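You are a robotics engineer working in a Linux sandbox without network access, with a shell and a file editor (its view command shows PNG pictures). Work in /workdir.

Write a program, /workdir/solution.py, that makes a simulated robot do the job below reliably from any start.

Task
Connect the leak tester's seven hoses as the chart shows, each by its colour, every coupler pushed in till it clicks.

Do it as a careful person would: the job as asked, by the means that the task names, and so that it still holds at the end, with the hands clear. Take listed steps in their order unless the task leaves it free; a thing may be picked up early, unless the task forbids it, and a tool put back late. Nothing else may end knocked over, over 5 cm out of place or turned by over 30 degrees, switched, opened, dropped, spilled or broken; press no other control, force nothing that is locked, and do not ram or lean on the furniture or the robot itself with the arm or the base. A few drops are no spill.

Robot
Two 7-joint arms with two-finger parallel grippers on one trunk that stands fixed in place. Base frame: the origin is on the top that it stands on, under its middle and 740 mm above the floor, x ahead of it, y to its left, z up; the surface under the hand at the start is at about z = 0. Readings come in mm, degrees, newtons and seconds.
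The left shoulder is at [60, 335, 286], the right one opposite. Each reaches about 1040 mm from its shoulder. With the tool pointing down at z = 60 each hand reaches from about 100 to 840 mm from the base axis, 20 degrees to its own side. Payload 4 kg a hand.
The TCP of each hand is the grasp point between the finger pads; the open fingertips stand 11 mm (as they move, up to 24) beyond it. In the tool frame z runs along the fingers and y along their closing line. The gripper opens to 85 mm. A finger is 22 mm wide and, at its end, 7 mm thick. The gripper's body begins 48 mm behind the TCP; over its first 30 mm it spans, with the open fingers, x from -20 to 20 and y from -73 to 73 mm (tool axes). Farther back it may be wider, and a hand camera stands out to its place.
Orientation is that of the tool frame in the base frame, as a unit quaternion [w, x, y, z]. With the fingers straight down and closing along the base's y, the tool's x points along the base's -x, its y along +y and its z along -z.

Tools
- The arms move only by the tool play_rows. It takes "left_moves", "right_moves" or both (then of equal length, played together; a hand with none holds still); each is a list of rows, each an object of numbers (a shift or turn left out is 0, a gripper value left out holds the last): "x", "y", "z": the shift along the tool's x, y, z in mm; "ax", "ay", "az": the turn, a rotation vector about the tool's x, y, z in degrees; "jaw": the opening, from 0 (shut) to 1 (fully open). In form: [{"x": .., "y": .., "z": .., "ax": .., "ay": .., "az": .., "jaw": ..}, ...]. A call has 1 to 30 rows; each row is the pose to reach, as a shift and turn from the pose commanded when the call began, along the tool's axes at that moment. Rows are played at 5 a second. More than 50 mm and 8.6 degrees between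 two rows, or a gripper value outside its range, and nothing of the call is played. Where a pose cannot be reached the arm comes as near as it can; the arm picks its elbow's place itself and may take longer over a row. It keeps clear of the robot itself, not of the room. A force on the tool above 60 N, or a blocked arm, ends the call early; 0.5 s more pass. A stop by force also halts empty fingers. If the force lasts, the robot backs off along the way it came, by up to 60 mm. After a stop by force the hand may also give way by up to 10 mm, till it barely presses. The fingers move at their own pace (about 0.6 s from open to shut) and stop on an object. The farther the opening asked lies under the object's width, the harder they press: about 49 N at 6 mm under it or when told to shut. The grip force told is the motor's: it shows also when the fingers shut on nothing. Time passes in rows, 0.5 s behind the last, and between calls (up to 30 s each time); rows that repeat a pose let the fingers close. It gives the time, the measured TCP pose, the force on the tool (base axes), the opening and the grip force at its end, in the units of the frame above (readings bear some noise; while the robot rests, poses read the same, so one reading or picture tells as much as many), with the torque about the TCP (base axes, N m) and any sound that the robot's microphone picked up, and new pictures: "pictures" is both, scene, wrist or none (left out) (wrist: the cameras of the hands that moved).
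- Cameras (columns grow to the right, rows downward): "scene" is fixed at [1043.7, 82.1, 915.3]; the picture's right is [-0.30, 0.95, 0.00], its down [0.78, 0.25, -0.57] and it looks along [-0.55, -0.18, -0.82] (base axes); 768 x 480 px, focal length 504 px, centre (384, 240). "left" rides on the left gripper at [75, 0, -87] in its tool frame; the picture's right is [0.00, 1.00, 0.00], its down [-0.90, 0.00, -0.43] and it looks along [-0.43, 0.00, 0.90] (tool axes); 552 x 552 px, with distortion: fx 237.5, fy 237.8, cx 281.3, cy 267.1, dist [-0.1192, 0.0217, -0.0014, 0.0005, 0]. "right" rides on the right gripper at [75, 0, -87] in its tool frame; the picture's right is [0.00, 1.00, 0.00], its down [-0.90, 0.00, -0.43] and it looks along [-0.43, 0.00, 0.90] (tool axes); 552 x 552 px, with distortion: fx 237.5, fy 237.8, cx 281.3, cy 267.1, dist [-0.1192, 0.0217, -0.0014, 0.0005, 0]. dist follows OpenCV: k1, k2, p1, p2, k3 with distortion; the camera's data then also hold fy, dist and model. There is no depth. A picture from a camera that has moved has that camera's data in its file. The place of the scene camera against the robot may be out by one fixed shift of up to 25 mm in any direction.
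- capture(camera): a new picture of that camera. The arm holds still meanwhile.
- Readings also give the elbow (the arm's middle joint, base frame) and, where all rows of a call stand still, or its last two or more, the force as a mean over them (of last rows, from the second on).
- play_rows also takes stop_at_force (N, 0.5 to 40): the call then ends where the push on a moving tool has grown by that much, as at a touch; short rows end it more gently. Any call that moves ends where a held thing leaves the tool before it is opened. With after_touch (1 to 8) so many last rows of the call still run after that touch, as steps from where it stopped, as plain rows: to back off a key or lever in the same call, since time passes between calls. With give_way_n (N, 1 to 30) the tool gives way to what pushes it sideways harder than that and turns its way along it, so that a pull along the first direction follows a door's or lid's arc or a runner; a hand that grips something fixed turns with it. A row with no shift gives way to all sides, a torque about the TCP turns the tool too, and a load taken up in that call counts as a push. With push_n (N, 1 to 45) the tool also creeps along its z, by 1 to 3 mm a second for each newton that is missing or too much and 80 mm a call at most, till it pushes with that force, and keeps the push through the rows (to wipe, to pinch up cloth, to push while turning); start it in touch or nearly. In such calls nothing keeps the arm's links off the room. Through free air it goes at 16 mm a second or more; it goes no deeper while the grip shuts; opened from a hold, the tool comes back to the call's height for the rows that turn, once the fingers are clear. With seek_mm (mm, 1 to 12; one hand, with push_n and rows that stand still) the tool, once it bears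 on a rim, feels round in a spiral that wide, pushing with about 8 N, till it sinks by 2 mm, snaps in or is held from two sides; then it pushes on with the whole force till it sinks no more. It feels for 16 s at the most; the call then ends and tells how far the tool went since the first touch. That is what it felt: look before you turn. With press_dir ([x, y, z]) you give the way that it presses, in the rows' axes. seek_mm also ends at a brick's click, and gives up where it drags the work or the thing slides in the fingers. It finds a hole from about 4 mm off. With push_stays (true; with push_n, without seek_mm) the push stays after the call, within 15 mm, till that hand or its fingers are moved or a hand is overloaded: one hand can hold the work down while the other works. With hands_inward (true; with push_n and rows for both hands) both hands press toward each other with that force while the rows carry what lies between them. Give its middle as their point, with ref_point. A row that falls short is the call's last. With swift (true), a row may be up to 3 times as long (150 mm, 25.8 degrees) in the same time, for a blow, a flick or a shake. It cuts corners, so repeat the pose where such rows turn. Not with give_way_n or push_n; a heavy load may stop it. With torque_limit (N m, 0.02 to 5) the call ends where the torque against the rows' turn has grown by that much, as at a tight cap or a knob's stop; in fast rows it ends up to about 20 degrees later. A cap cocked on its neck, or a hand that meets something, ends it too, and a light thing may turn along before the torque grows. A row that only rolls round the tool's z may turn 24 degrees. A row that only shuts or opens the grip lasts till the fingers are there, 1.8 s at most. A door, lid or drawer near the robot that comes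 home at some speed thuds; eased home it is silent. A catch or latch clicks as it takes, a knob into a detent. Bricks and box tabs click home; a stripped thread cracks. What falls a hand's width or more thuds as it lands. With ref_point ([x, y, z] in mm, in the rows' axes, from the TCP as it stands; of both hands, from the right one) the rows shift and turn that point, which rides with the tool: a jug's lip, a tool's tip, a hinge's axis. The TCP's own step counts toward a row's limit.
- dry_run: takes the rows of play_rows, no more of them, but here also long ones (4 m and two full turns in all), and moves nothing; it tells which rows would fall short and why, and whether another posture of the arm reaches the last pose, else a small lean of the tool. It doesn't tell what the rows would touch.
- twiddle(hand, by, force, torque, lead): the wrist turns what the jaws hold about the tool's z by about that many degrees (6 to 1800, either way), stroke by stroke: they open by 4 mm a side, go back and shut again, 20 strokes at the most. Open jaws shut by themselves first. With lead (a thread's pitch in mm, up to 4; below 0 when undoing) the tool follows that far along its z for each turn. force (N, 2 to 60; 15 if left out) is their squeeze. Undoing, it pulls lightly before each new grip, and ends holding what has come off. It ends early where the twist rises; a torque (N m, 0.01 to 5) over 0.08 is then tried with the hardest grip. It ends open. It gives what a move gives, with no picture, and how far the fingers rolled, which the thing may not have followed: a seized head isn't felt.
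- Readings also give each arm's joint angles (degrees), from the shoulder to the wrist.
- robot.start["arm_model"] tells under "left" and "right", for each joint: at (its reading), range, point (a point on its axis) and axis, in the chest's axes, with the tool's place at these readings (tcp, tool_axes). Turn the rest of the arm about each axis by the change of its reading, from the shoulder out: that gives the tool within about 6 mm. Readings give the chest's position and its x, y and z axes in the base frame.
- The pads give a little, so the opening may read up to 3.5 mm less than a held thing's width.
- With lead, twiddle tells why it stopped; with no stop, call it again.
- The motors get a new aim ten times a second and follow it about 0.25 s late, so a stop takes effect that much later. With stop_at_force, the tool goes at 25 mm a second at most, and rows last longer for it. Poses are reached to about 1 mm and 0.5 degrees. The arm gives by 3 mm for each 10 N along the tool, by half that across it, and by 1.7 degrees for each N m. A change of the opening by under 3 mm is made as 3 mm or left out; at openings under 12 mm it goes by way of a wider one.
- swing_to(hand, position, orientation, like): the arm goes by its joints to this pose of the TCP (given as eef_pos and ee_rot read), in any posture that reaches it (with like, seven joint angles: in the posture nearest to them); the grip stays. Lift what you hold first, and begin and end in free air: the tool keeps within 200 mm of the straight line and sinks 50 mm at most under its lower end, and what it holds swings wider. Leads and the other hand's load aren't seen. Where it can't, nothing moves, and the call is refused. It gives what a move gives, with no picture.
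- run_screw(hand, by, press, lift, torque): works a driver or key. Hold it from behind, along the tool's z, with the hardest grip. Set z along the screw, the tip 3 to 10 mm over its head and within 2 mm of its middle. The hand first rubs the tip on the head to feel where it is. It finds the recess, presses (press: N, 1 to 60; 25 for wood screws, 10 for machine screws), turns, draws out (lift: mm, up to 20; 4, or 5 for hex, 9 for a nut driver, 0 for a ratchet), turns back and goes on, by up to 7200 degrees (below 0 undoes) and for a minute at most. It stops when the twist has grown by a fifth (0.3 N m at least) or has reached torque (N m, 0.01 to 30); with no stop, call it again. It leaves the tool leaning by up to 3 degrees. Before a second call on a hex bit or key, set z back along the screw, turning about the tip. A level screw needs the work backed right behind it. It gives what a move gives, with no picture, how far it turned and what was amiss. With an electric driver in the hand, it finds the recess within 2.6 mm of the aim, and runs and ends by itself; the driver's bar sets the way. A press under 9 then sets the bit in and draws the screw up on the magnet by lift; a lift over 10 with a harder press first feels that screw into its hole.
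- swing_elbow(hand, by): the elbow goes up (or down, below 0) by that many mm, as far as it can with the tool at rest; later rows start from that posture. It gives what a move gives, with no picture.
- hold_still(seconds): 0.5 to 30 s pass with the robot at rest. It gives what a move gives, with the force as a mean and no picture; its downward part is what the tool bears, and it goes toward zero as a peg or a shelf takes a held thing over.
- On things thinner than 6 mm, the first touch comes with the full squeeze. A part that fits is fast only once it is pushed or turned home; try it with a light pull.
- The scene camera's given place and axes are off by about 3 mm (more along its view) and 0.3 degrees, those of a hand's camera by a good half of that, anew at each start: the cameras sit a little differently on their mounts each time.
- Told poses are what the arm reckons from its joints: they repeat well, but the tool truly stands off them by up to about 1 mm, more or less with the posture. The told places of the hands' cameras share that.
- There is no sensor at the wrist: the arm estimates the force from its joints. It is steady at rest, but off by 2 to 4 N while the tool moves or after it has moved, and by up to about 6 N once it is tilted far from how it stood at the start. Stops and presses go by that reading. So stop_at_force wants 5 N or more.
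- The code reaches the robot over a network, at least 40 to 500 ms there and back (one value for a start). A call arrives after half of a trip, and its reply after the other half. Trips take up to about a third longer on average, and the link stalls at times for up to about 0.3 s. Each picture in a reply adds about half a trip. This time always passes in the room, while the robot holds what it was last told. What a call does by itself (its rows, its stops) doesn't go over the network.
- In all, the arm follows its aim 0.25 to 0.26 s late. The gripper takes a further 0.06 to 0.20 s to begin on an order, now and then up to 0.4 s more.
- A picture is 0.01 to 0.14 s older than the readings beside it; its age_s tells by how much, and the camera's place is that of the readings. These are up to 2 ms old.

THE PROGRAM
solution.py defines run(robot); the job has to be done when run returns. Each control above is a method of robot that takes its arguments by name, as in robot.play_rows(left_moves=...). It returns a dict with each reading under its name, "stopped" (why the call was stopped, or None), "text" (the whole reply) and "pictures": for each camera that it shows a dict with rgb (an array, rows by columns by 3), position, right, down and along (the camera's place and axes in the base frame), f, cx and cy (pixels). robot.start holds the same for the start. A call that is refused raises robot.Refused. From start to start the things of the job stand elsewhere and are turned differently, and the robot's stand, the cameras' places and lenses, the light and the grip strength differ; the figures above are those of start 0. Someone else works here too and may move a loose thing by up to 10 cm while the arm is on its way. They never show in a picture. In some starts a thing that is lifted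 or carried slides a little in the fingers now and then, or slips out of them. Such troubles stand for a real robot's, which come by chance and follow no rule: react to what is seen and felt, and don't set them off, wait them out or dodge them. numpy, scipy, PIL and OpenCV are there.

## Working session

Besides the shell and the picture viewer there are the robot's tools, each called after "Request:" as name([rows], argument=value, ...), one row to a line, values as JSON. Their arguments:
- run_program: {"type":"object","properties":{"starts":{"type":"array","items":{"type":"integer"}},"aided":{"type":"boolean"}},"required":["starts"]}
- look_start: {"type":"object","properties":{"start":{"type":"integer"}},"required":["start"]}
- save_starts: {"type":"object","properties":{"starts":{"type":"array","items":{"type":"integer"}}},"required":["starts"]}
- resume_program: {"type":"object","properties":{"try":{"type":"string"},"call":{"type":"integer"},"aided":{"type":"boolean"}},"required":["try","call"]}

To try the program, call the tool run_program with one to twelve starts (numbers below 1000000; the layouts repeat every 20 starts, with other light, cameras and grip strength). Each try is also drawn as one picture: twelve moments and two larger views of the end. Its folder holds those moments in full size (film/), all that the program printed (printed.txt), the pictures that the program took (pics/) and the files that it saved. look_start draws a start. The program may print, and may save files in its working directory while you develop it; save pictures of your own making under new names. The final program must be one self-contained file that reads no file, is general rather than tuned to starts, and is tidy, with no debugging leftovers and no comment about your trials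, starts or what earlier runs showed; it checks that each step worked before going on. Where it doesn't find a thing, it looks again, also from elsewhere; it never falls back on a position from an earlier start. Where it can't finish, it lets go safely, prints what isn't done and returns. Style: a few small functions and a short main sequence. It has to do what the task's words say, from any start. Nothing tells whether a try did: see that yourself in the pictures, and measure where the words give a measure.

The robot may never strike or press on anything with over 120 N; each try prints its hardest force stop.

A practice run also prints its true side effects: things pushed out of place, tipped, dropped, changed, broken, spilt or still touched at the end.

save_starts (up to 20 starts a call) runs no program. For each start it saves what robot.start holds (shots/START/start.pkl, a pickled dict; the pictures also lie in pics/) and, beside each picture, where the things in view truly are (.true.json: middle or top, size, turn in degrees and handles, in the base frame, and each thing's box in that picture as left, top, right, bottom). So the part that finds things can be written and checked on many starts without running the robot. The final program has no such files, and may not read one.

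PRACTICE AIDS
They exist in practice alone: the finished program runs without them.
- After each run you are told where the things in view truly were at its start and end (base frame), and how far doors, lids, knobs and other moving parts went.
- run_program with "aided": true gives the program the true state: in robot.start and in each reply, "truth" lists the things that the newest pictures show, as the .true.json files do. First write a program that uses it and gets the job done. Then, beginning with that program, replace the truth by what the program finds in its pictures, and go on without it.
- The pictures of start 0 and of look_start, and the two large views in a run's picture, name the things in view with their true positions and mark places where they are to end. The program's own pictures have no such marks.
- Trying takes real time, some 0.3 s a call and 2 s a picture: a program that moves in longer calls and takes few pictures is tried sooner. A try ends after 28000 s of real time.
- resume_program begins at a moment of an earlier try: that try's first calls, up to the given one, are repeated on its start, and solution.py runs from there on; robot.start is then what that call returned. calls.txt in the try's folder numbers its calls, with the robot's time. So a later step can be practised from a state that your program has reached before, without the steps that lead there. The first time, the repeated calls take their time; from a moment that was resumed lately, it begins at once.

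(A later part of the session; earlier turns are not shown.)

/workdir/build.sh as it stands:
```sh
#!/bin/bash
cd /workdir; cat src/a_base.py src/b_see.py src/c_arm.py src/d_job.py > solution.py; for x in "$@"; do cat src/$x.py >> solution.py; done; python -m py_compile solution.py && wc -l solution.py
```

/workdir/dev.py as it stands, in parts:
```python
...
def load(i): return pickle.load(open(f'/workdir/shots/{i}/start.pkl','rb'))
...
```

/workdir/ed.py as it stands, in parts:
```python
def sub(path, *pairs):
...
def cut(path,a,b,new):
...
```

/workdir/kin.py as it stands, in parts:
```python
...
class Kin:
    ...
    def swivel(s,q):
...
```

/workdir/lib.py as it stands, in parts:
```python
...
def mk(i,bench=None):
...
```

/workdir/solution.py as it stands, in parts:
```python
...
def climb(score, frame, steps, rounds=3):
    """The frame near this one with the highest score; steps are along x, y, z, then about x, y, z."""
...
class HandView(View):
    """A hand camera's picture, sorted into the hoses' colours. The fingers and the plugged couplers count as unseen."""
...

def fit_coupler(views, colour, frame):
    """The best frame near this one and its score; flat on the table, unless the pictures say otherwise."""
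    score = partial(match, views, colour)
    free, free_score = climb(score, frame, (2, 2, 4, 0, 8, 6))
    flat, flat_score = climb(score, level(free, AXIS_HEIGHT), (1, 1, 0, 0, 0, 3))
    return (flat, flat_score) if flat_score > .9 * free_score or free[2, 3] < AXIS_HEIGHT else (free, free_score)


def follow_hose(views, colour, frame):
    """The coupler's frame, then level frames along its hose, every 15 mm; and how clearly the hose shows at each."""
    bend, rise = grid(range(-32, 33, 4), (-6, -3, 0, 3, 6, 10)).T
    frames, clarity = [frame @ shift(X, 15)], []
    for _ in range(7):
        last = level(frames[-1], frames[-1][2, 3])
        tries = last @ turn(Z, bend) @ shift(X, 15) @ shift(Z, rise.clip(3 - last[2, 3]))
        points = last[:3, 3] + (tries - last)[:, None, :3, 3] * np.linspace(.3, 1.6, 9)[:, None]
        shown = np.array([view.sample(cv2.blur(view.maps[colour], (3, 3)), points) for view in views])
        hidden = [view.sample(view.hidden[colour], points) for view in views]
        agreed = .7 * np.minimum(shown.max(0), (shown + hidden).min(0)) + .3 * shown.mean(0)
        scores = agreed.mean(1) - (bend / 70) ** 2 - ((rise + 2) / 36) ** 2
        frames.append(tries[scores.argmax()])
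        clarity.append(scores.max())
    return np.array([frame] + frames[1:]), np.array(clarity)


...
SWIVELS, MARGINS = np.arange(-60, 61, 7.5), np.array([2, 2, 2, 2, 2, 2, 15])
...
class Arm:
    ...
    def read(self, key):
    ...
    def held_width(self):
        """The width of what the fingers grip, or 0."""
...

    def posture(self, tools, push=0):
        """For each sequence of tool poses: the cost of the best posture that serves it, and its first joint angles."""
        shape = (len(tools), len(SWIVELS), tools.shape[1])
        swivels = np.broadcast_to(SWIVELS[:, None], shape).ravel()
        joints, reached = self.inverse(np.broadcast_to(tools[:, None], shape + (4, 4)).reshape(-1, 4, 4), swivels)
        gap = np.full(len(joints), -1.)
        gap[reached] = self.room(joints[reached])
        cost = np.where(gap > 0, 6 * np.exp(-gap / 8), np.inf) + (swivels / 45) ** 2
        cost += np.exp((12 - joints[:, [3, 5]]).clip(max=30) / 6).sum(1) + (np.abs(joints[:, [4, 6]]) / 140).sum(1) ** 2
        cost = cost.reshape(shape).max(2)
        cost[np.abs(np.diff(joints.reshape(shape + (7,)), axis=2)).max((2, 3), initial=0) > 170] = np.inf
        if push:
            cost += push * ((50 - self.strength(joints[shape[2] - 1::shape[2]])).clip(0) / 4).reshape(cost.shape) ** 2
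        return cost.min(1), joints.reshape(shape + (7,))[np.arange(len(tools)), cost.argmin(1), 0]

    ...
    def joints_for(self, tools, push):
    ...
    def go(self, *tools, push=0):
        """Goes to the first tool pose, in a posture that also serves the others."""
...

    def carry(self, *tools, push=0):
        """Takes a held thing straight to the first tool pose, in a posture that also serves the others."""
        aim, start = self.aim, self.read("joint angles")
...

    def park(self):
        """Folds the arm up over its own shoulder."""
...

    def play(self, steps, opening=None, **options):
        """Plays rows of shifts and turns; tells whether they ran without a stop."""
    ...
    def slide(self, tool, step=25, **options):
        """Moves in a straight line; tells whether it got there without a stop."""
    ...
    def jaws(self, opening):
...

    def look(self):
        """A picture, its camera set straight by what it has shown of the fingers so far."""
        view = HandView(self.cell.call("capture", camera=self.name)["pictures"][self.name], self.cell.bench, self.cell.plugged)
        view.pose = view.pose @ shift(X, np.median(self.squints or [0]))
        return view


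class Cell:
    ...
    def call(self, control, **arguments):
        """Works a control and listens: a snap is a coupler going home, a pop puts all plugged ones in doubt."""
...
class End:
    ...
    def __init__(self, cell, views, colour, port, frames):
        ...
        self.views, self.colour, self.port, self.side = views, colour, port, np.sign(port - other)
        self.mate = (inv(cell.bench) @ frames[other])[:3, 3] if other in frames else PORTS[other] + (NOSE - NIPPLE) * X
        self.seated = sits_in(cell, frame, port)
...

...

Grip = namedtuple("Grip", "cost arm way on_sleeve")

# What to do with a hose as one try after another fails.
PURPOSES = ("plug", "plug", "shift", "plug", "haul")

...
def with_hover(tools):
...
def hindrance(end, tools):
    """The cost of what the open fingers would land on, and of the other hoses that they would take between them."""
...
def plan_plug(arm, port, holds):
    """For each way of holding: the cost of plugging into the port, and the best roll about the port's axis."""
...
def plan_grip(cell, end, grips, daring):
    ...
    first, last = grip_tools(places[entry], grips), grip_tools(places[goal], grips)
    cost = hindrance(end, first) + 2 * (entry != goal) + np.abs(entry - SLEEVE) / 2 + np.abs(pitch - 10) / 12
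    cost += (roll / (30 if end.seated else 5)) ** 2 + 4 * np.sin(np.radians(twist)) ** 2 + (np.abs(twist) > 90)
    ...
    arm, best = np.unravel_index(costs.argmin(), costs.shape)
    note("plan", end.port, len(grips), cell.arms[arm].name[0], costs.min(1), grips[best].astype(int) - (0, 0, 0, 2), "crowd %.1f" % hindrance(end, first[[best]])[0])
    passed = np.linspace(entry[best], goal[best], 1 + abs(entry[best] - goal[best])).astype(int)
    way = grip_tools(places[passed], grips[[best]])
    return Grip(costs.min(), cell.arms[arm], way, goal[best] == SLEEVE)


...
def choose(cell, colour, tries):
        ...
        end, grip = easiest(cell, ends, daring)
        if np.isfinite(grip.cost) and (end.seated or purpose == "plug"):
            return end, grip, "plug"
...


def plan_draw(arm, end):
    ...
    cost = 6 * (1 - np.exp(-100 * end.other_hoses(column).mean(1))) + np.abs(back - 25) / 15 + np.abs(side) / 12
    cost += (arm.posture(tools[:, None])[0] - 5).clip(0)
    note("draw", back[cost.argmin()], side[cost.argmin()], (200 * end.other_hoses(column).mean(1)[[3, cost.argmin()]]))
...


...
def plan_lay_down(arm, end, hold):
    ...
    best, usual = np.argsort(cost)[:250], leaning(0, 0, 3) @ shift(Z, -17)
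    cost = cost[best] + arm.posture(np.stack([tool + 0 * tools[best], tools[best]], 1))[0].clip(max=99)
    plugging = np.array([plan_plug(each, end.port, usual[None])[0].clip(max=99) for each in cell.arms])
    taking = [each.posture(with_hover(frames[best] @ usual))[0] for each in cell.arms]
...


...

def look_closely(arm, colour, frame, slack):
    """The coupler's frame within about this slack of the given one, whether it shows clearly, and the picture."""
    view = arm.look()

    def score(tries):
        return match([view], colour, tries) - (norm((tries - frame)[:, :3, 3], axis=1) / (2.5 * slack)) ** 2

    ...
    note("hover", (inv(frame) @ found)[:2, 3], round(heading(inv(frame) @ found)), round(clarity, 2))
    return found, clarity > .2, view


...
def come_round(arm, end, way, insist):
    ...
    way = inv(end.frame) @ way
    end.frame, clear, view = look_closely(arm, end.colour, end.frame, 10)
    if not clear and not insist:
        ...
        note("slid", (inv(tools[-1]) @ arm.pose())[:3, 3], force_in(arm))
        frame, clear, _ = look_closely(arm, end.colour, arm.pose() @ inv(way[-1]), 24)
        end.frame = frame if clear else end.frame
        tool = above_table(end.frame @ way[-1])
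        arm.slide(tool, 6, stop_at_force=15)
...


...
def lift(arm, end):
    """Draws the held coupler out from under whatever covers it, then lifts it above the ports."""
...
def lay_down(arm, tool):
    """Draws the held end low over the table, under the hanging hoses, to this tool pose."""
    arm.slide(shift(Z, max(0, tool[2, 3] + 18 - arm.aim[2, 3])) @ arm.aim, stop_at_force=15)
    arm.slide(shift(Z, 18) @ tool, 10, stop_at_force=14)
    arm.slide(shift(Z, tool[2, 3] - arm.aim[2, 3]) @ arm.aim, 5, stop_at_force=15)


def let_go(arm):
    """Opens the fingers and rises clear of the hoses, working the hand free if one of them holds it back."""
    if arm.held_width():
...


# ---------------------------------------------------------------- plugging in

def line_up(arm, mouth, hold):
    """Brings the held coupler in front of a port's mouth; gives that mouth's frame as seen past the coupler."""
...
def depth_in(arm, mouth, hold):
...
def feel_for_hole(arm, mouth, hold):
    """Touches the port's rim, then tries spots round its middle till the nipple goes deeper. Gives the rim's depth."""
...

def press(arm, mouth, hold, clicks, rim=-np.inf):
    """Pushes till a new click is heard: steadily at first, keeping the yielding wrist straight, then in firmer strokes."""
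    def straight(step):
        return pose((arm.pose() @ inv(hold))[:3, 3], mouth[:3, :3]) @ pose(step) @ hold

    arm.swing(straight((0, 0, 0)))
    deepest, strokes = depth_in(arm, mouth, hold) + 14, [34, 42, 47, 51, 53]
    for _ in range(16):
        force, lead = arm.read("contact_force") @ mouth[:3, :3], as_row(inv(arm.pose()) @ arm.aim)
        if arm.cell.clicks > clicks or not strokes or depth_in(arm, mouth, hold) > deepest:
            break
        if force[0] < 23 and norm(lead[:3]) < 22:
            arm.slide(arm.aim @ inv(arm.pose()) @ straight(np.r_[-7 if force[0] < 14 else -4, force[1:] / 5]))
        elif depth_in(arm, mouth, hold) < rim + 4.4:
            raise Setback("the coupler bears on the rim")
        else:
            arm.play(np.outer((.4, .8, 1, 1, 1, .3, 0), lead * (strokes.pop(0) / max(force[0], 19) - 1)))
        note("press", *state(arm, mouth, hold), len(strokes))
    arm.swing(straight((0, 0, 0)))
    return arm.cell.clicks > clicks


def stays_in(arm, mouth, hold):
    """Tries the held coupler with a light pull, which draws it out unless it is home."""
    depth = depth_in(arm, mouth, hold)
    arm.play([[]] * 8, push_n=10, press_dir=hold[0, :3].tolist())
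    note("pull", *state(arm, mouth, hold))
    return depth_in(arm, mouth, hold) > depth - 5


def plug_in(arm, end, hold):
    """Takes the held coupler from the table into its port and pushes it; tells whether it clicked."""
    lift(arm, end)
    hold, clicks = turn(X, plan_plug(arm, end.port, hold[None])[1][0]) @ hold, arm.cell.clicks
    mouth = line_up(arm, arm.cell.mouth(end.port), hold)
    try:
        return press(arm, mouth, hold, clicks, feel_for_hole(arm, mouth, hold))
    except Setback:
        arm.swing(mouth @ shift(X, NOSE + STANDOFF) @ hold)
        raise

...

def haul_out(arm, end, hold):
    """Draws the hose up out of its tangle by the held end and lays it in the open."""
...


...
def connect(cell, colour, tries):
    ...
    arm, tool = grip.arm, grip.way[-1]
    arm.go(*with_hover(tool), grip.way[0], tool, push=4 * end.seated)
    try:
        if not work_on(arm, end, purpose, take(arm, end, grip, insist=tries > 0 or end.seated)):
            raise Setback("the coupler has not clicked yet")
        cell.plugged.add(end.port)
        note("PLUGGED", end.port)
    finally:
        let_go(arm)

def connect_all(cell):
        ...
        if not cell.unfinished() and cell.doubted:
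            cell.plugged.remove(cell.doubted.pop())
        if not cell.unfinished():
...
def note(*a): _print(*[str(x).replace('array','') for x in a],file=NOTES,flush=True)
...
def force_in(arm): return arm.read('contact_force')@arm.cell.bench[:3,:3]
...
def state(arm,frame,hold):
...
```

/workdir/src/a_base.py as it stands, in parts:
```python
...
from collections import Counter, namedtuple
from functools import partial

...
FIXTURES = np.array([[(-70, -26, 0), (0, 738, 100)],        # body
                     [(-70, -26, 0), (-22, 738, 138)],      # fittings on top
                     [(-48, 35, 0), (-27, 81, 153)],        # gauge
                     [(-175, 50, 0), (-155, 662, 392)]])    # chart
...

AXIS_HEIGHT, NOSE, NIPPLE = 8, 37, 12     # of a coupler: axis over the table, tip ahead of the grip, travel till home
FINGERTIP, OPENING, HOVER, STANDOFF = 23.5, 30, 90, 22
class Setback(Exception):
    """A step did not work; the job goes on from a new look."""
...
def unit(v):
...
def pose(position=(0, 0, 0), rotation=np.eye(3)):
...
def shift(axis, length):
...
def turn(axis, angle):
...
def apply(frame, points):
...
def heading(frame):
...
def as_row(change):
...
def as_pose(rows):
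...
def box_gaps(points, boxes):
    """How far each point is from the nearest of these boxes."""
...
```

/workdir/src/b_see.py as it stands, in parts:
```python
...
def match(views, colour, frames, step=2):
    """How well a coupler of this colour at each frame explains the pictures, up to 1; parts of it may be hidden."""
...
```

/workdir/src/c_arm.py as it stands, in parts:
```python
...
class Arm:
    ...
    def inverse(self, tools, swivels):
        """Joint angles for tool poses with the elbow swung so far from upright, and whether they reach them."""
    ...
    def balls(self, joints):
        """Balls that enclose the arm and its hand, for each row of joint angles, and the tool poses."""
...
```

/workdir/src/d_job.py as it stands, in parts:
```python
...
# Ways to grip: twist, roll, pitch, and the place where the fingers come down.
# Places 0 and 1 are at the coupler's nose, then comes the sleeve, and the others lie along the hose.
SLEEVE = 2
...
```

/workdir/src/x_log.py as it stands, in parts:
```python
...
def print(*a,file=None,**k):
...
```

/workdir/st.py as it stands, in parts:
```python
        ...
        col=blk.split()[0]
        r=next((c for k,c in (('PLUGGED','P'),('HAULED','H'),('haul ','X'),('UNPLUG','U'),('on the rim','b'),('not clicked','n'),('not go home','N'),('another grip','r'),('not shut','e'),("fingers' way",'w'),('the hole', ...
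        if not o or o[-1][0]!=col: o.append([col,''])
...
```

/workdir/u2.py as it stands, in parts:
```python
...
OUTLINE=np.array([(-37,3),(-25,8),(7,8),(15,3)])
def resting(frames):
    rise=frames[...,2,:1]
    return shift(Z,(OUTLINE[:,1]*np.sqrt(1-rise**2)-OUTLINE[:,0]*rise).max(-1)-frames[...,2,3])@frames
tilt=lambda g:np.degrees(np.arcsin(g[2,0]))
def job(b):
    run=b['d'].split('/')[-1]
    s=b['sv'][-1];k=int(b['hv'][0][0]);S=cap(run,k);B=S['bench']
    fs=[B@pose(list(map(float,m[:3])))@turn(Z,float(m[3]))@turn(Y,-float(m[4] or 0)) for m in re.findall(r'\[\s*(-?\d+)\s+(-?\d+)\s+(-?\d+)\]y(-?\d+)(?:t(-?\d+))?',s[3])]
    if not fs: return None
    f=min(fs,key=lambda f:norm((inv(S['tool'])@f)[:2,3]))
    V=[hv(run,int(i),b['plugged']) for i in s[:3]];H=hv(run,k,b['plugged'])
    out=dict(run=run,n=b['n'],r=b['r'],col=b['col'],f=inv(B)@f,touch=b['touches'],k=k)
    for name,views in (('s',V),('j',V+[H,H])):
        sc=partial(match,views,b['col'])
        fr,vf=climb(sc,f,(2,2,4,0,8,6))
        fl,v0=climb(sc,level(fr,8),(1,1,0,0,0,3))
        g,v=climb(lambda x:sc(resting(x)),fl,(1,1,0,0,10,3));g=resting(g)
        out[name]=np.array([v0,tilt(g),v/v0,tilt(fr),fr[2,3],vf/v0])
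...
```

Request:
resume_program(try="025_start117", call=652)

```text
start 117: the program ran to its end; ended at 1222 s after 14 calls; force stops 0; side effects: none; picture: runs/026_start117/film.png
truly, at the start (base frame, mm): blue hose middle [400.0, -401.0, 21.0]; blue coupler middle [300.0, -391.0, 8.0], turned 79.0 degrees; blue coupler middle [318.0, -348.0, 10.0], turned 147.0 degrees; white hose middle [417.0, -347.0, 4.0]; white coupler middle [359.0, -261.0, 8.0], turned 18.0 degrees; white coupler middle [410.0, -246.0, 8.0], turned 22.0 degrees; black hose middle [479.0, -255.0, 4.0]; black coupler middle [413.0, -176.0, 8.0], turned 25.0 degrees; black coupler middle [460.0, -154.0, 8.0], turned 25.0 degrees; green hose middle [561.0, -139.0, 4.0]; green coupler middle [474.0, -86.0, 8.0], turned 44.0 degrees; green coupler middle [511.0, -50.0, 8.0], turned 44.0 degrees; orange hose middle [641.0, -82.0, 4.0]; orange coupler middle [566.0, -13.0, 8.0], turned 32.0 degrees; orange coupler middle [610.0, 15.0, 9.0], turned 34.0 degrees; yellow hose middle [657.0, 0.0, 5.0]
truly, at the end (base frame, mm): blue hose middle [263.0, -268.0, 76.0]; blue coupler middle [261.0, -177.0, 50.0], turned -136.0 degrees; blue coupler middle [179.0, -258.0, 51.0], turned 44.0 degrees; white hose middle [325.0, -242.0, 31.0]; white coupler middle [220.0, -217.0, 50.0], turned 44.0 degrees; white coupler middle [298.0, -139.0, 50.0], turned 46.0 degrees; black hose middle [426.0, -150.0, 33.0]; black coupler middle [335.0, -103.0, 49.0], turned 44.0 degrees; black coupler middle [376.0, -62.0, 50.0], turned 45.0 degrees; green hose middle [520.0, -53.0, 33.0]; green coupler middle [412.0, -25.0, 49.0], turned 44.0 degrees; green coupler middle [490.0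, 53.0, 50.0], turned 45.0 degrees; orange hose middle [574.0, 15.0, 31.0]; orange coupler middle [450.0, 12.0, 50.0], turned 46.0 degrees; orange coupler middle [568.0, 131.0, 50.0], turned 45.0 degrees; yellow hose middle [644.0, 91.0, 33.0]
not connected: []
```

```bash
cd /workdir && cat runs/026*/notes.txt | cut -c1-150
```

```text
start depth 11.0 [-4.3  0.1] [0 0 0] F [-3  1  1] 52.7
push depth 11.1 [-4.2  0.2] [0 0 0] F [11 -2  1] T [-0.2 -0.3  0.5] lead 3.9
push depth 11.0 [-4.1  0.4] [0 0 0] F [25 -6  1] T [-0.2 -0.3  0.5] lead 7.9
push depth 11.1 [-4.1  0.5] [ 0 -1  0] F [28 -7  1] T [-0.2 -0.4  0.6] lead 9.3
push depth 11.2 [-4.1  0.5] [ 0 -1  0] F [34 -9  1] T [-0.3 -0.5  0.7] lead 10.5
push depth 12.2 [-3.7  0.4] [ 0 -1  0] F [37 -8  0] T [-0.5 -0.5  0.6] lead 11.1
push depth 12.6 [-3.7  0.4] [ 0 -1  0] F [42 -9  0] T [-0.5 -0.5  0.7] lead 12.2
push depth 12.7 [-3.6  0.5] [ 0 -1  0] F [ 46 -10   0] T [-0.5 -0.6  0.7] lead 13.5
push depth 12.7 [-3.5  0.4] [ 0 -1  1] F [ 50 -12   0] T [-0.5 -0.6  0.8] lead 15.0
push depth 17.1 [-4.  -0.2] [ 0 -1  0] F [ 41 -10   1] heard: snap T [-0.1 -0.7  0.6] lead 12.1
not connected: []
```

```bash
cd /workdir && cat > rooms.py <<'EOF'
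from lib import *
import re
for d in sorted(sum((glob.glob('runs/'+a+'*') for a in sys.argv[1:]),[])):
    st=int(d.split('start')[1]);B=pickle.load(open(sorted(glob.glob(d+'/cap*.pkl'))[0],'rb'))['bench'];c=mk(st,B)
    rows=[(int(m[1]),m[2],m[3],np.array(m[4].split(),float),'leant' in l) for l in open(d+'/log.txt') for m in [re.match(r'(\d+) (\w+) +([lr]) \S+ \[[^]]*\] \[([^]]*)\]',l)] if m]
    out=[]
    for a in c.arms:
        Q=[r for r in rows if r[2]==a.name[0]]
        if not Q: continue
        cen,rad,_=a.balls(np.array([r[3] for r in Q]));loc=apply(inv(B),cen)
        g=(box_gaps(loc,FIXTURES)-rad)[:,:24].min(1)
        k=np.argsort(g)[:3];out.append(a.name[0]+' '+' '.join('%d%s%s:%.0f'%(Q[i][0],Q[i][1][0],'L'*Q[i][4],g[i]) for i in k))
    print(d[5:],*out,sep=' | ')
EOF
python rooms.py 025; awk '/== yellow/{c++} c==8||c==9' runs/025_start60/notes.txt | grep -E "lay down|haul|plan|^\[" | cut -c1-110
```

```text
025_start113 | l 14p:-4 13p:5 12p:5 | r 63c:17 62p:17 142c:28
025_start117 | l 13p:14 14p:14 18p:19 | r 106p:22 107c:22 145c:27
025_start53 | l 15p:-3 14p:3 13p:3 | r 62p:20 63c:20 143c:21
025_start57 | l 12p:21 13p:21 14p:25 | r 144c:27 143p:27 162c:27
025_start60 | l 240pL:-15 241pL:-15 242pL:-15 | r 727c:21 726p:21 62c:22
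025_start62 | l 34p:4 14p:6 13p:6 | r 80p:24 81c:24 269p:38
025_start64 | l 13p:-1 15p:-1 14p:-1 | r 81c:29 80p:29 118c:31
025_start67 | l 82p:-7 83p:-2 174p:0 | r 48p:26 49c:26 221p:26
025_start73 | l 14p:-11 13p:3 12p:3 | r 61c:21 60p:21 142c:22
025_start77 | l 67p:0 66p:0 68p:2 | r 152p:21 153c:21 477p:36
025_start93 | l 15p:-2 14p:5 13p:5 | r 64c:20 63p:20 145p:21
025_start97 | l 12p:17 13p:17 14p:22 | r 157p:28 158c:28 650c:34
[200] [202] [204] found [ 73 558   8]y94 [ 51 554   8]y93
plan 9 180 r [25.8 24.9] [ 0  4  0 -2] crowd 9.8
plan 12 180 l [inf inf] [ 0 -4  0 -2] crowd 10.1
plan 12 480 l [11.  11.7] [25  0  0  7] crowd 1.0
lay down 75.0 629.0 50.0 104.3
[221] [223] [225] found [ 66 563   8]y93 [ 46 563   8]y88
plan 9 180 l [23.9 29.5] [0 4 0 6] crowd 3.7
plan 12 180 l [inf inf] [ 0 -4  0 -2] crowd 7.6
[227] hover [ 1.2 -0.2] 1 0.65
[236] hover [-0.5 -2. ] 0 0.01
lay down 165.0 489.0 25.0 105.2
```

```bash
cd /workdir && cat > u3.py <<'EOF'
from lib import *
import re
def show(run,ks):
    d='runs/'+run;st=int(d.split('start')[1]);B=pickle.load(open(sorted(glob.glob(d+'/cap*.pkl'))[0],'rb'))['bench'];c=mk(st,B)
    for l in open(d+'/log.txt'):
        m=re.match(r'(\d+) (\w+) +([lr]) \S+ (\[[^]]*\]) \[([^]]*)\]',l)
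        if m and int(m[1]) in ks:
            a=c.arms[m[3]=='r'];j=np.array(m[5].split(),float);cen,rad,t=a.balls(j[None]);g=(box_gaps(apply(inv(B),cen),FIXTURES)-rad)[0,:24]
            sw=np.arange(-90,91,2.5);J,ok=a.inverse(t.repeat(len(sw),0),sw);k=norm((J-j)[:,:4],axis=1).argmin()
            cc,rr,_=a.balls(J);G=(box_gaps(apply(inv(B),cc),FIXTURES)-rr)[:,:24].min(1)
            print(m[1],m[2],m[4],j.astype(int),'gap %.0f ball %d swivel %.0f'%(g.min(),g.argmin(),sw[k]),'gaps',G[12:61:6].round().astype(int))
show('025_start73',range(8,17));print();show('025_start67',range(78,85));print();show('025_start60',(239,240))
EOF
python u3.py; sed -n 1,8p runs/025_start73/notes.txt | cut -c1-120
```

```text
8 swing [ 61.8 721.6 115.6] [ 16  57  17  50 -13  71  60] gap 46 ball 8 swivel 15 gaps [-10  13  27  38  46  46  27   3 -24]
9 captu [ 61.8 721.6 115.6] [ 16  57  17  50 -13  71  60] gap 46 ball 8 swivel 15 gaps [-10  13  27  38  46  46  27   3 -24]
10 play_ [ 61.8 721.6 115.7] [ 16  57  17  50 -13  71  60] gap 46 ball 8 swivel 15 gaps [-10  13  27  38  46  46  27   3 -24]
11 swing [ 62.2 723.7  88. ] [ 16  59  16  52 -13  68  60] gap 33 ball 13 swivel 15 gaps [-30  -6   9  21  30  33  14 -10 -37]
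12 play_ [ 63.6 728.1  26. ] [ 16  64  17  53 -15  62  61] gap 3 ball 13 swivel 15 gaps [-54 -46 -26 -12  -3   3 -15 -38 -52]
13 play_ [ 63.6 728.   26.2] [ 16  64  17  53 -15  62  61] gap 3 ball 13 swivel 15 gaps [-54 -46 -26 -12  -3   3 -15 -38 -52]
14 play_ [ 87.1 719.2  31.7] [ 18  66  17  47 -14  65  59] gap -11 ball 8 swivel 15 gaps [-42 -42 -25 -10   2 -10 -26 -45 -50]
15 play_ [ 86.8 719.8 106. ] [ 17  61  17  43 -13  74  58] gap 21 ball 8 swivel 15 gaps [-24  -3  14  25  32  21   5 -15 -37]
16 swing [ 81.7 696.  105.7] [ 20  58  18  50 -13  70  54] gap 36 ball 8 swivel 15 gaps [-17   6  25  39  46  36  19  -3 -29]

78 play_ [132.1 654.5  25.9] [ 17  63  -6  55  13  54 -38] gap 11 ball 8 swivel -5 gaps [-29 -20  -9  13  10   1 -13 -34 -42]
79 play_ [132.3 654.7  26.3] [ 17  63  -6  55  13  54 -38] gap 11 ball 8 swivel -5 gaps [-29 -20  -9  13  10   1 -13 -34 -42]
80 play_ [132.3 654.8  45.9] [ 17  62  -6  54  13  56 -37] gap 17 ball 8 swivel -5 gaps [-29 -18  -2  18  16   7  -7 -28 -44]
81 play_ [132.  569.4  45.3] [  6  63 -34  59  25  58  44] gap 6 ball 13 swivel -30 gaps [-39 -16   5  21  31  26  10 -14 -43]
82 play_ [132.5 569.3  30. ] [  6  65 -33  60  26  57  44] gap -7 ball 13 swivel -30 gaps [-42 -29  -8   9  20  14  -2 -26 -43]
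83 play_ [132.3 569.5  31.4] [  6  64 -33  60  26  57  44] gap -2 ball 13 swivel -30 gaps [-44 -25  -3  14  24  20   3 -21 -44]
84 play_ [121.6 576.7  96.5] [  5  59 -34  59  24  63  46] gap 31 ball 13 swivel -30 gaps [-18   9  30  45  53  50  31   7 -24]

239 play_ [ 67.  614.3  44.8] [ 23  59  12  60  -9  65 -59] gap 28 ball 8 swivel 10 gaps [-47 -19   4  21  31  24   7 -17 -45]
240 play_ [145.  567.4  45.5] [ 27  66   6  43  -1  73 -33] gap -15 ball 8 swivel 5 gaps [-54 -54 -35 -19 -15 -18 -28 -44 -41]
== red 0 0.0
[3] [5] [7] found [ 64 729   8]y-19 [ 81 778   8]y-19
plan 11 180 l [14. inf] [0 4 0 0] crowd 0.7
plan 13 180 l [inf inf] [ 0 -4  0 -2] crowd 0.0
[9] hover [-0.2 -0.2] 0 0.87
shut [-0.2  0.5 -0.1] 15.4
draw 25.0 0.0 [0. 0.]
[22] port [3.9 0.6] 1.0 squint 2.5 strength [36.9]
```

```bash
cd /workdir && ./nt.sh 025_start67 v | sed -n '1,9p;15,20p' | sed -E 's/\|shut \[[^]]*\]/|s/; s/\|draw[^|]*//; s/the coupler //' | cut -c1-250; python caps.py 025_start67 4 .8 80,30,472,380 $(grep -o -E "^\[[0-9]+\] \[[0-9]+\]" runs/025_start67/notes.txt | sed -E 's/.*\[([0-9]+)\]$/\1/' | sed -n '1,8p')
```

```text
== red 0|[4,8] [198 702 8]y37 [229 661 8]y37|p 13 l [inf inf] [0 -4 0 -2] c0.1|p 11 l [inf inf] [0 -4 0 -2] c0.2|p 11 Sr [7.6 6.3] [0 0 -30 0] c0.5|[14] hover [-2.3 1.2] 0 0.93|s 15.7|lay down 120 646 50 17.2|!! regrip
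== red 1|[27,31] [121 646 8]y44 [99 680 8]y49|p 11 l [inf inf] [0 -4 0 -2] c12.7|p 13 l [inf inf] [0 -4 0 -2] c0.2|p 13 Sr [5.8 5.] [25 0 -20 0] c1.2|[33] hover [-1. 0.5] 1 0.93|s 15.7|lay down 75 710 0 108.3|!! regrip
== red 2|[47,51] [124 657 8]y58 [90 689 8]y59|p 11 l [inf inf] [0 -4 0 -2] c0.1|p 13 l [inf inf] [0 -4 0 -2] c0|p 13 Sr [5.9 5.8] [0 0 -30 2] c0|s 3.2|lay down 75 719 0 108.3|!! regrip
== red 3|[65,69] [131 656 8]y55 [86 689 8]y51|p 11 l [inf inf] [0 -4 0 -2] c0|p 13 l [inf inf] [0 -4 0 -2] c0|p 11 Sl [5.5 6.2] [0 0 -10 0] c0.5|[75] hover [2.5 -1.5] 1 0.9|s 15.4|lay down 135 568 -33.66 12.3|!! regrip
== red 4|[88,92] [128 565 8]y-20 [150 646 8]y-30|p 11 r [24.9 15.2] [0 4 15 5] c2.6|p 13 l [inf inf] [0 -4 0 -2] c0.1|p 13 Sl [9.2 9.7] [205 0 20 0] c1.4|[94] hover [-4. 0.5] 1 0.9|s 15.4|haul 120 737 0 200 -45 inf|lay down 150 696 0 20.6|!! out of t
== red 5|[109,113] [150 693 8]y12 [171 604 8]y32|p 13 l [inf inf] [0 -4 0 -2] c0|p 11 l [inf inf] [0 -4 0 -2] c0|p 13 Sl [5.8 9.2] [25 0 -20 0] c1|[115] hover [0.5 0.5] 0 0.94|s 15.7|lay down 90 709 25 12.4|!! regrip
== red 6|[128,132] [91 702 8]y19 [175 605 8]y56|p 13 l [inf inf] [0 -4 0 -2] c0|p 11 l [inf inf] [0 -4 0 -2] c0.1|p 13 Sl [4.2 9.5] [0 0 -10 0] c0.2|[134] hover [0.3 0.2] 1 0.91|s 15.4|lay down 75 657 0 10.7|!! regrip
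== red 7|[147,151] [79 660 8]y36 [173 602 8]y69|p 13 l [13.1 inf] [0 0 0 0] c1|p 11 l [inf inf] [0 -4 0 -2] c4.2|p 13 Sl [4. 7.5] [205 0 10 1] c0|s 3.5|lay down 75 690 25 12.1|!! regrip
== red 8|[165,169] [82 677 8]y40 [173 603 8]y76|p 13 l [14.6 inf] [0 4 0 0] c1|p 11 l [inf inf] [0 -4 0 -2] c1.5|[171] hover [0.8 0.2] -1 0.86|s 15.7|[182] port [3.2 -4.2] 1.19|PLUGGED 13
== orange 0|[370,374] [106 460 8]y63 [137 460 8]y105|p 7 r [15. 4.6] [0 0 10 0] c1.1|p 10 r [13.9 4.5] [0 0 10 0] c1.7|[376] hover [-1.8 2.5] 0 0.78|s 15.7|lay down 165 518 25 4.7|!! regrip
== orange 1|[390,394] [156 514 17]y48t4 [134 480 8]y86|p 7 r [21.3 6.4] [0 0 5 0] c3.3|p 10 r [13.1 5.7] [0 0 5 0] c1.3|[396] hover [-1. 0.8] 1 0.73|s 15.4|[412] port [0.1 -4.2] 1.23|PLUGGED 7
== orange 0|[428,432] [70 483 31]y37t4|p 10 r [23. 14.3] [0 0 10 1] c4.1|[434] hover [-1. -0.8] -2 0.7|slid [0.8 0.6 -0.6] [3.1 2.7 -0.9]|[439] hover [-11.8 -3.3] 2 0.48|s 4.8|lay down 105 463 0 7.1|!! regrip
== orange 1|[450,454] [46 467 43]y39t-4|p 10 r [17.8 10.6] [0 0 15 0] c3.3|[456] hover [-0.7 -0.2] -1 0.66|!! something is in the fingers' way
== orange 2|[464,468] [46 467 42]y37t-6|p 10 r [19.7 11.6] [0 4 10 -1] c0.5|p 10 Sr [7.6 5.7] [0 0 10 2] c2.7|s 3.8|lay down 105 452 0 3.5|!! regrip
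== orange 3|[482,486] [45 466 38]y36t4|p 10 r [23.5 12.6] [0 4 15 0] c3.2|[488] hover [-0.2 0.2] -1 0.63|!! something is in the fingers' way
```

View /workdir/v/a.png

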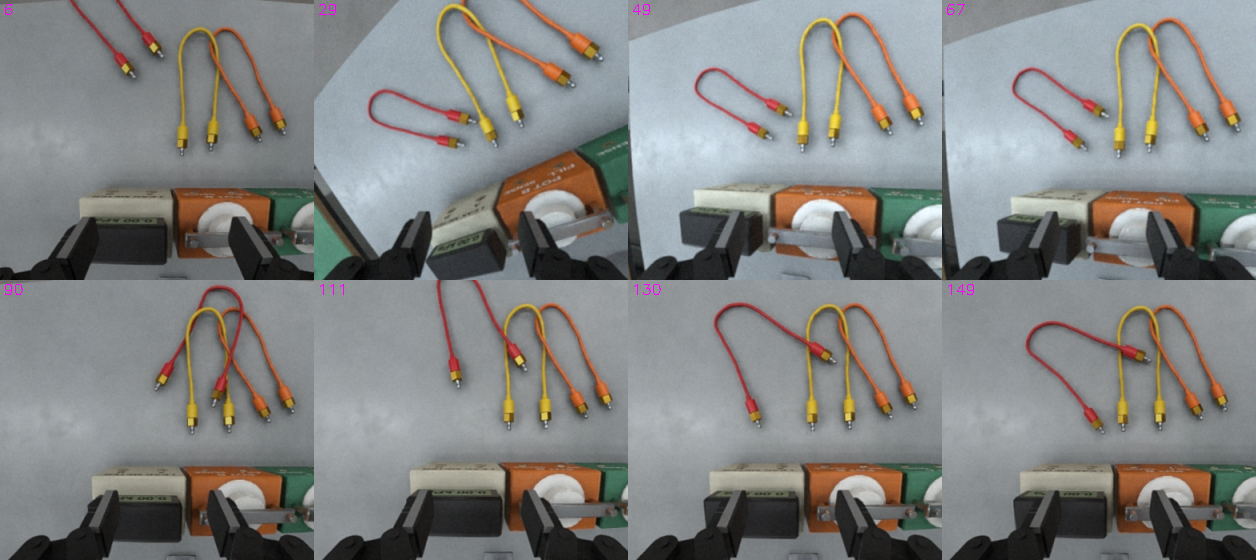

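```bash
cd /workdir && grep -A2 -B3 "^UNPLUG" runs/025_start77/notes.txt | cut -c1-120; grep -A2 "^UNPLUG" runs/025_start67/notes.txt | cut -c1-120; awk '/== blue/{c++} c>=3&&c<=6' runs/025_start97/notes.txt | grep -v -E "^(touch|plan|draw)" | cut -c1-100 | awk '!/^press/||NR%3==0'
```

```text
[315] [317] [319] plan 7 78 r [30.8  1.7] [ 0  8 10  0] crowd 0.0
[321] hover [-0.7 -2.2] 0 0.17
shut [ 0.3 -0.6 -0.5] 15.2
UNPLUG 7 depth 11.3 [-1.5 -0.8] [0 2 1] F [-30   5   0]
!! the coupler does not come out
== orange 5 734.4
--
[459] [461] [463] plan 7 78 r [30.8  1.7] [ 0  8 10  0] crowd 0.0
[465] hover [-0.9 -1.7] 2 0.18
shut [ 0.4 -0.7 -0.8] 15.7
UNPLUG 7 depth 12.9 [-1.1 -0.5] [0 2 3] F [-33   4   2]
!! the coupler does not come out
== orange 5 1063.0
UNPLUG 7 depth -16.0 [-4.5 -0.5] [0 0 1] F [-2  0  1] heard: pop
haul 170.0 382.0 0.0 320.0 0.0 0.4
HAULED
--
UNPLUG 7 depth -15.2 [-2.3  0.1] [0 0 1] F [-1  0  2] heard: pop
haul 170.0 382.0 0.0 320.0 0.0 0.4
HAULED
== blue 1 2372.7
[1258] [1260] [1262] found [149  17   8]y99
[1265] hover [-3.7  0.6] -5 0.43
shut [ 0.1  0.3 -0.2] 15.1
[1278] port [ 6.5 -0. ] 1.13 squint -0.4375 strength [55.1]
press depth 12.2 [ 0.2 -0.3] [0 0 0] F [15 -2  0] 5
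press depth 12.7 [0.8 0.1] [ 0 -1  0] F [25 -5  2] 3
press depth 15.8 [2.2 2.2] [0 0 0] F [27 -3  6] 1
!! the coupler has not clicked yet
== blue 2 2449.4
[1298] [1300] [1302] found [137  16   8]y86
[1304] hover [ 4.3 -1.8] -7 0.72
shut [-0.5 -0.1  0.3] 0.0
!! the fingers have not shut on one coupler or hose
== blue 3 2488.6
[1314] [1316] [1318] found [140 161  20]y-122t20
[1321] hover [3.1 2.3] 9 0.45
shut [-0.6 -0.2  0.1] 16.9
lay down 180.0 44.0 -22.950326285780548 8.8
!! the hand would have to turn over
== blue 4 2546.9
[1340] [1342] [1344] found [152  64   8]y173
[1346] [1348] [1350] plan 2 78 r [42.8 17.3] [ 0 -8 10  0] crowd 15.6
[1352] hover [0. 0.] -29 0.0
shut [-0.8  0.3  1.5] 23.8
!! the fingers have not shut on one coupler or hose
```

```bash
cd /workdir && sed -n '/^325 /,/^328 /p' runs/025_start77/log.txt | cut -c1-260 | sed -E 's/ +/ /g'; cat ed.py
```

```text
325 play_ r 721.5 [ 26.6 376.2 63.1] [ 33 41 0 98 -20 37 -62] [1. 0.8 0.3] 15.2 []
326 play_ r 723.9 [ 28.5 377. 62.2] [ 31 42 -1 97 -20 39 -59] [-29.8 4.8 0.3] 15.2 []
327 play_ r 725.8 [ 29.5 376.5 61.9] [ 30 42 -1 97 -20 38 -59] [0.6 0.8 0.7] 29.6 []
328 play_ r 728.9 [ 64.7 368.3 118.1] [ 29 36 1 95 -18 46 -60] [-0.8 0.8 -1.1] 29.6 []
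def sub(path, *pairs):
    s=open(path).read()
    for old,new in pairs:
        assert s.count(old)==1,(path,old,s.count(old))
        s=s.replace(old,new)
    open(path,'w').write(s)
def cut(path,a,b,new):
    s=open(path).read();i=s.index(a);j=s.index(b,i) if b else len(s)
    open(path,'w').write(s[:i]+new+s[j:])
A,B,C,D=('src/a_base.py','src/b_see.py','src/c_arm.py','src/d_job.py')
```

```bash
cd /workdir && python - <<'EOF'
from ed import *
sub(A,("AXIS_HEIGHT, NOSE, NIPPLE = 8, 37, 12     # of a coupler: axis over the table, tip ahead of the grip, travel till home",
"# A coupler: the radii of its body and its nipple, and how far its tip and its nut's face lie ahead of the grip.\nRADIUS, TIP_RADIUS, NOSE, NUT = 8, 3, 37, 25\n"))
for f in (A,B,C,D):
    s=open(f).read().replace('AXIS_HEIGHT','RADIUS').replace('(NOSE - NIPPLE)','NUT').replace('NOSE - NIPPLE','NUT');open(f,'w').write(s)
cut(B,"def fit_coupler(","def follow_hose(",'''def resting(frames):
    """These coupler frames set down on the table: flat, or nose first where the hose holds the tail up."""
    droop = np.arcsin(frames[..., 2, 0].clip(0))
    height = np.maximum(RADIUS * np.cos(droop) + NUT * np.sin(droop), TIP_RADIUS * np.cos(droop) + NOSE * np.sin(droop))
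    places = frames[..., :3, 3] * (1, 1, 0) + np.multiply.outer(height, Z)
    return pose(places) @ turn(Z, heading(frames)) @ turn(Y, -np.degrees(droop))


def fit_coupler(views, colour, frame):
    """The best frame near this one and its score; resting on the table, unless the pictures say otherwise."""
    score = partial(match, views, colour)
    free, free_score = climb(score, frame, (2, 2, 4, 0, 8, 6))
    low, low_score = climb(lambda tries: score(resting(tries)), resting(free), (1, 1, 0, 0, 10, 3))
    return (resting(low), low_score) if low_score > .9 * free_score or free[2, 3] < RADIUS else (free, free_score)


''')
sub(C,('''    def posture(self, tools, push=0):
        """For each sequence of tool poses: the cost of the best posture that serves it, and its first joint angles."""
        shape = (len(tools), len(SWIVELS), tools.shape[1])
        swivels = np.broadcast_to(SWIVELS[:, None], shape).ravel()
''','''    def swivel(self):
        """How far the elbow is swung from upright now."""
        joints = self.inverse(self.aim[None].repeat(len(SWIVELS), 0), SWIVELS)[0]
        return SWIVELS[norm((joints - self.read("joint angles"))[:, :4], axis=1).argmin()]

    def posture(self, tools, push=0, swivels=SWIVELS):
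        """For each sequence of tool poses: the cost of the best posture that serves it, and its first joint angles."""
        shape = (len(tools), len(swivels), tools.shape[1])
        swivels = np.broadcast_to(np.reshape(swivels, (-1, 1)), shape).ravel()
'''),
('''    def look(self):
        """A picture, its camera set straight by what it has shown of the fingers so far."""
        view = HandView(self.cell.call("capture", camera=self.name)["pictures"][self.name], self.cell.bench, self.cell.plugged)
''','''    def look(self, port=None):
        """A picture that also shows what sits in this port, its camera set straight by earlier sights of the fingers."""
        picture = self.cell.call("capture", camera=self.name)["pictures"][self.name]
        view = HandView(picture, self.cell.bench, self.cell.plugged - {port})
'''))
cut(C,"    def carry(","    def park(",'''    def carry(self, *tools, push=0, step=25):
        """Takes a held thing straight to the first tool pose, in a posture that also serves the others.

        Where its hose pulls taut, the hand goes one step back.
        """
        aim, start, taut = self.aim, self.read("joint angles"), max(13, norm(self.read("contact_force")) + 4)
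        change, swing = as_row(inv(aim) @ tools[0]), self.joints_for(tools, push) - start
        if np.abs(swing).max() > 170:
            raise Setback("the hand would have to turn over")
        parts = np.linspace(0, 1, 2 + int(max(norm(change[:3]) / step, np.abs(swing).max() / 20)))
        for before, part in zip(parts, parts[1:]):
            self.swing(aim @ as_pose(part * change), start + part * swing)
            if norm(self.read("contact_force")) > taut:
                self.swing(aim @ as_pose(before * change), start + before * swing)
                raise Setback("the hose is caught")

''')
sub(A,("from functools import partial","from contextlib import suppress\nfrom functools import partial"))
sub(D,('"cost arm way on_sleeve"','"cost risk arm way on_sleeve"'),
('("plug", "plug", "shift", "plug", "haul")','("plug", "plug", "shift", "plug", "shift", "haul")'),
('''    cost = hindrance(end, first) + 2 * (entry != goal)''','''    risk = hindrance(end, first)
    cost = risk + 2 * (entry != goal)'''),
('''"crowd %.1f" % hindrance(end, first[[best]])[0])''','''"crowd %.1f" % risk[best])'''),
("Grip(costs.min(), cell.arms[arm]","Grip(costs.min(), risk[best], cell.arms[arm]"),
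('''(end.seated or purpose == "plug"):''','''(end.seated or purpose == "plug" and grip.risk < 3 + daring):'''),
("arm.posture(tools[:, None])[0] - 5","arm.posture(tools[:, None], swivels=[arm.swivel()])[0] - 5"),
('''    cost = cost[best] + arm.posture(np.stack([tool + 0 * tools[best], tools[best]], 1))[0].clip(max=99)
''','''    ways = np.stack([tool + 0 * tools[best], tools[best]], 1)
    cost = cost[best] + (arm.posture(ways[:, 1:])[0] + arm.posture(ways)[0].clip(max=25)) / 2
'''),
('''def look_closely(arm, colour, frame, slack):
    """The coupler's frame within about this slack of the given one, whether it shows clearly, and the picture."""
    view = arm.look()

    def score(tries):
        return match([view], colour, tries)''','''def look_closely(arm, end, frame, slack):
    """Corrects the end's frame by a look within about this slack of the given one; gives the picture if it shows it."""
    view = arm.look(end.port)

    def score(tries):
        return match([view], end.colour, tries)'''),
('''    return found, clarity > .2, view
''','''    if clarity > .2:
        end.frame = found
    return clarity > .2, view
'''),
("look within about this slack of the given one; gives the picture if it shows it.","look within this slack of the given one; gives whether it did, and the picture."),
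("end.frame, clear, view = look_closely(arm, end.colour, end.frame, 10)","clear, view = look_closely(arm, end, end.frame, 10)"),
('''        frame, clear, _ = look_closely(arm, end.colour, arm.pose() @ inv(way[-1]), 24)
        end.frame = frame if clear else end.frame
''','''        look_closely(arm, end, arm.pose() @ inv(way[-1]), 24)
'''),
('''    arm.slide(shift(Z, 18) @ tool, 10, stop_at_force=14)
''','''    with suppress(Setback):
        arm.carry(shift(Z, 18) @ tool, tool, step=14)
'''),
('''to this tool pose."""
    arm.slide(shift(Z, max(0''','''as near to this tool pose as it will go."""
    arm.slide(shift(Z, max(0'''),
)
cut(D,"def let_go(","# ---------------------------------------------------------------- plugging in",'''def let_go(arm, entry):
    """Opens the fingers and rises. While a hose holds the hand back, it edges toward the pose where it came in."""
    if arm.held_width():
        arm.jaws(OPENING)
    for opening in (60, 85, 40, 85, 10, 85) * 3:
        free = arm.slide(arm.aim @ shift(Z, -np.clip(120 - arm.aim[2, 3], 0, 70)), stop_at_force=12)
        arm.jaws(60 if free else opening)
        if free and arm.slide(shift(Z, max(1, 200 - arm.aim[2, 3])) @ arm.aim, stop_at_force=12):
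            return
        slack = (entry - arm.aim)[:3, 3].clip(-25, 25) + arm.cell.random.normal(0, 10, 3)
        slack = slack * (1, 1, 0) + 12 * unit(arm.read("contact_force") + 1e-3)
        note("caught", force_in(arm), slack)
        arm.slide(pose(slack) @ arm.aim @ turn(Z, arm.cell.random.normal(0, 15)), stop_at_force=15)


''')
cut(D,"def press(","def haul_out(",'''def press(arm, mouth, hold, clicks, rim=-np.inf):
    """Pushes till a new click is heard: steadily with the yielding wrist kept straight, in strokes, then steadily again."""
    def straight(step):
        return pose((arm.pose() @ inv(hold))[:3, 3], mouth[:3, :3]) @ pose(step) @ hold

    arm.swing(straight((0, 0, 0)))
    deepest, strokes = depth_in(arm, mouth, hold) + 14, [34, 42, 47, 52]
    for _ in range(22):
        force, lead = arm.read("contact_force") @ mouth[:3, :3], as_row(inv(arm.pose()) @ arm.aim)
        if arm.cell.clicks > clicks or norm(force) > 55 or depth_in(arm, mouth, hold) > deepest:
            break
        if (force[0] < 23 or not strokes) and norm(lead[:3]) < 22:
            step = np.interp(force[0], (13, 15, 30, 50), (7, 4, 4, 1.2))
            arm.slide(arm.aim @ inv(arm.pose()) @ straight(np.r_[-step, force[1:] / 5]))
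        elif not strokes:
            break
        elif depth_in(arm, mouth, hold) < rim + 4.4:
            raise Setback("the coupler bears on the rim")
        else:
            arm.play(np.outer((.4, .8, 1, 1, 1, .3, 0), lead * (strokes.pop(0) / max(force[0], 19) - 1)))
        note("press", *state(arm, mouth, hold), len(strokes))
    arm.swing(straight((0, 0, 0)))
    return arm.cell.clicks > clicks


def stays_in(arm, mouth, hold):
    """Tries the held coupler with a light pull."""
    depth = depth_in(arm, mouth, hold)
    arm.play([[]] * 8, push_n=12, press_dir=hold[0, :3].tolist())
    note("pull", *state(arm, mouth, hold))
    return depth_in(arm, mouth, hold) > depth - 5


def plug_in(arm, end, hold):
    """Takes the held coupler from the table into its port and pushes it; tells whether it clicked.

    If it will not enter, its nose may droop more than the pictures showed, and is raised for a second try.
    """
    lift(arm, end)
    roll, clicks = turn(X, plan_plug(arm, end.port, hold[None])[1][0]), arm.cell.clicks
    mouth = line_up(arm, arm.cell.mouth(end.port), roll @ hold)
    for droop in (0, 16):
        guess = roll @ shift(X, -NUT) @ turn(Y, droop) @ shift(X, NUT) @ hold
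        before, home = mouth @ shift(X, [NOSE + STANDOFF, NUT]) @ guess
        if droop:
            note("DROOP")
            arm.carry(before, home, push=1)
        with suppress(Setback):
            return press(arm, mouth, guess, clicks, feel_for_hole(arm, mouth, guess))
        arm.swing(before)
    raise Setback("the coupler does not enter the hole")


def unplug(arm, end, hold):
    """Pulls the held coupler straight out of its port."""
    cell, mouth = arm.cell, arm.cell.mouth(end.port)
    doubted, depth = set(cell.doubted), depth_in(arm, mouth, hold)
    arm.slide(pose(28 * mouth[:3, 0]) @ arm.aim, 4)
    note("UNPLUG", end.port, *state(arm, mouth, hold))
    if depth_in(arm, mouth, hold) > depth - 20 or not arm.held_width():
        cell.doubted |= cell.plugged & {end.port}
        arm.swing(arm.pose())
        raise Setback("the coupler does not come out")
    cell.plugged, cell.doubted = cell.plugged - {end.port}, doubted - {end.port}


def push_home(arm, end, hold):
    """Pushes home a coupler that sits in its port. One that has clicked before need only hold; any other comes out."""
    mouth = arm.cell.mouth(end.port)
    if press(arm, mouth, hold, arm.cell.clicks) or end.port in arm.cell.doubted and stays_in(arm, mouth, hold):
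        return True
    unplug(arm, end, hold)
    raise Setback("the coupler will not go home")


''')
sub(D,('''    arm.go(*with_hover(tool), grip.way[0], tool, push=4 * end.seated)
''','''    if not end.seated:
        cell.doubted.discard(end.port)
    arm.go(*with_hover(tool), grip.way[0], tool, push=4 * end.seated)
'''),
('''        cell.plugged.add(end.port)
''','''        cell.plugged.add(end.port)
        cell.doubted.discard(end.port)
'''),
("        let_go(arm)\n","        let_go(arm, tool)\n"),
("cell.plugged.remove(cell.doubted.pop())","cell.plugged.remove(min(cell.doubted))"))
EOF
sed -i "s/('the hole','h')/('the hole','h')/" st.py; ./build.sh x_log; sed -n 17,36p src/a_base.py | tail -8; python -m pyflakes solution.py 2>/dev/null | head
```

```text
1178 solution.py
         "orange": (7, 10), "yellow": (9, 12), "red": (11, 13)}

# A coupler: the radii of its body and its nipple, and how far its tip and its nut's face lie ahead of the grip.
RADIUS, TIP_RADIUS, NOSE, NUT = 8, 3, 37, 25

FINGERTIP, OPENING, HOVER, STANDOFF = 23.5, 30, 90, 22
```

```bash
cd /workdir && sed -i 's/push_n=12, press_dir=hold/push_n=10, press_dir=hold/' src/d_job.py && sed -i "s/('the hole','h')/('enter the hole','b'),('the hole','h')/" st.py blocks.py && sed -n '/^446 /,/^452 /p' runs/025_start73/log.txt | cut -c1-90 | sed -E 's/ +/ /g'; ONLY=green python mkres.py 025_start73 449 7
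```

```text
446 play_ r 892.9 [ 92.8 315.3 28.5] [ 30 46 6 95 -17 48 -58] [0.2 2. 0.6] 30.4 []
447 play_ r 896.5 [105.1 320.7 98. ] [ 29 40 8 90 -15 58 -60] [0.6 2.9 0.3] 30.4 []
448 play_ r 897.9 [105. 320.6 97.5] [ 29 40 8 90 -15 58 -60] [0.7 3. 0.4] 60.5 []
449 play_ r 902.8 [104.7 320.4 200.6] [ 30 33 9 83 -13 73 -63] [ 0.3 2.1 -0.3] 60.5 
450 swing r 905.2 [ 54.3 320.8 190. ] [ 54 28 27 94 -14 61 -68] [ 0.2 2.2 -0.5] 60.5 
451 captu r 905.2 [ 54.3 320.8 190. ] [ 54 28 27 94 -14 61 -68] [ 0.2 2.2 -0.5] 60.5 
452 play_ r 907.4 [ -8. 365.8 194.9] [ 75 36 34 86 -1 64 -91] [ 1.3 -0. 1. ] 60.5 
1199 solution.py
[11, 13, 12, 9, 10, 7, 8]
```

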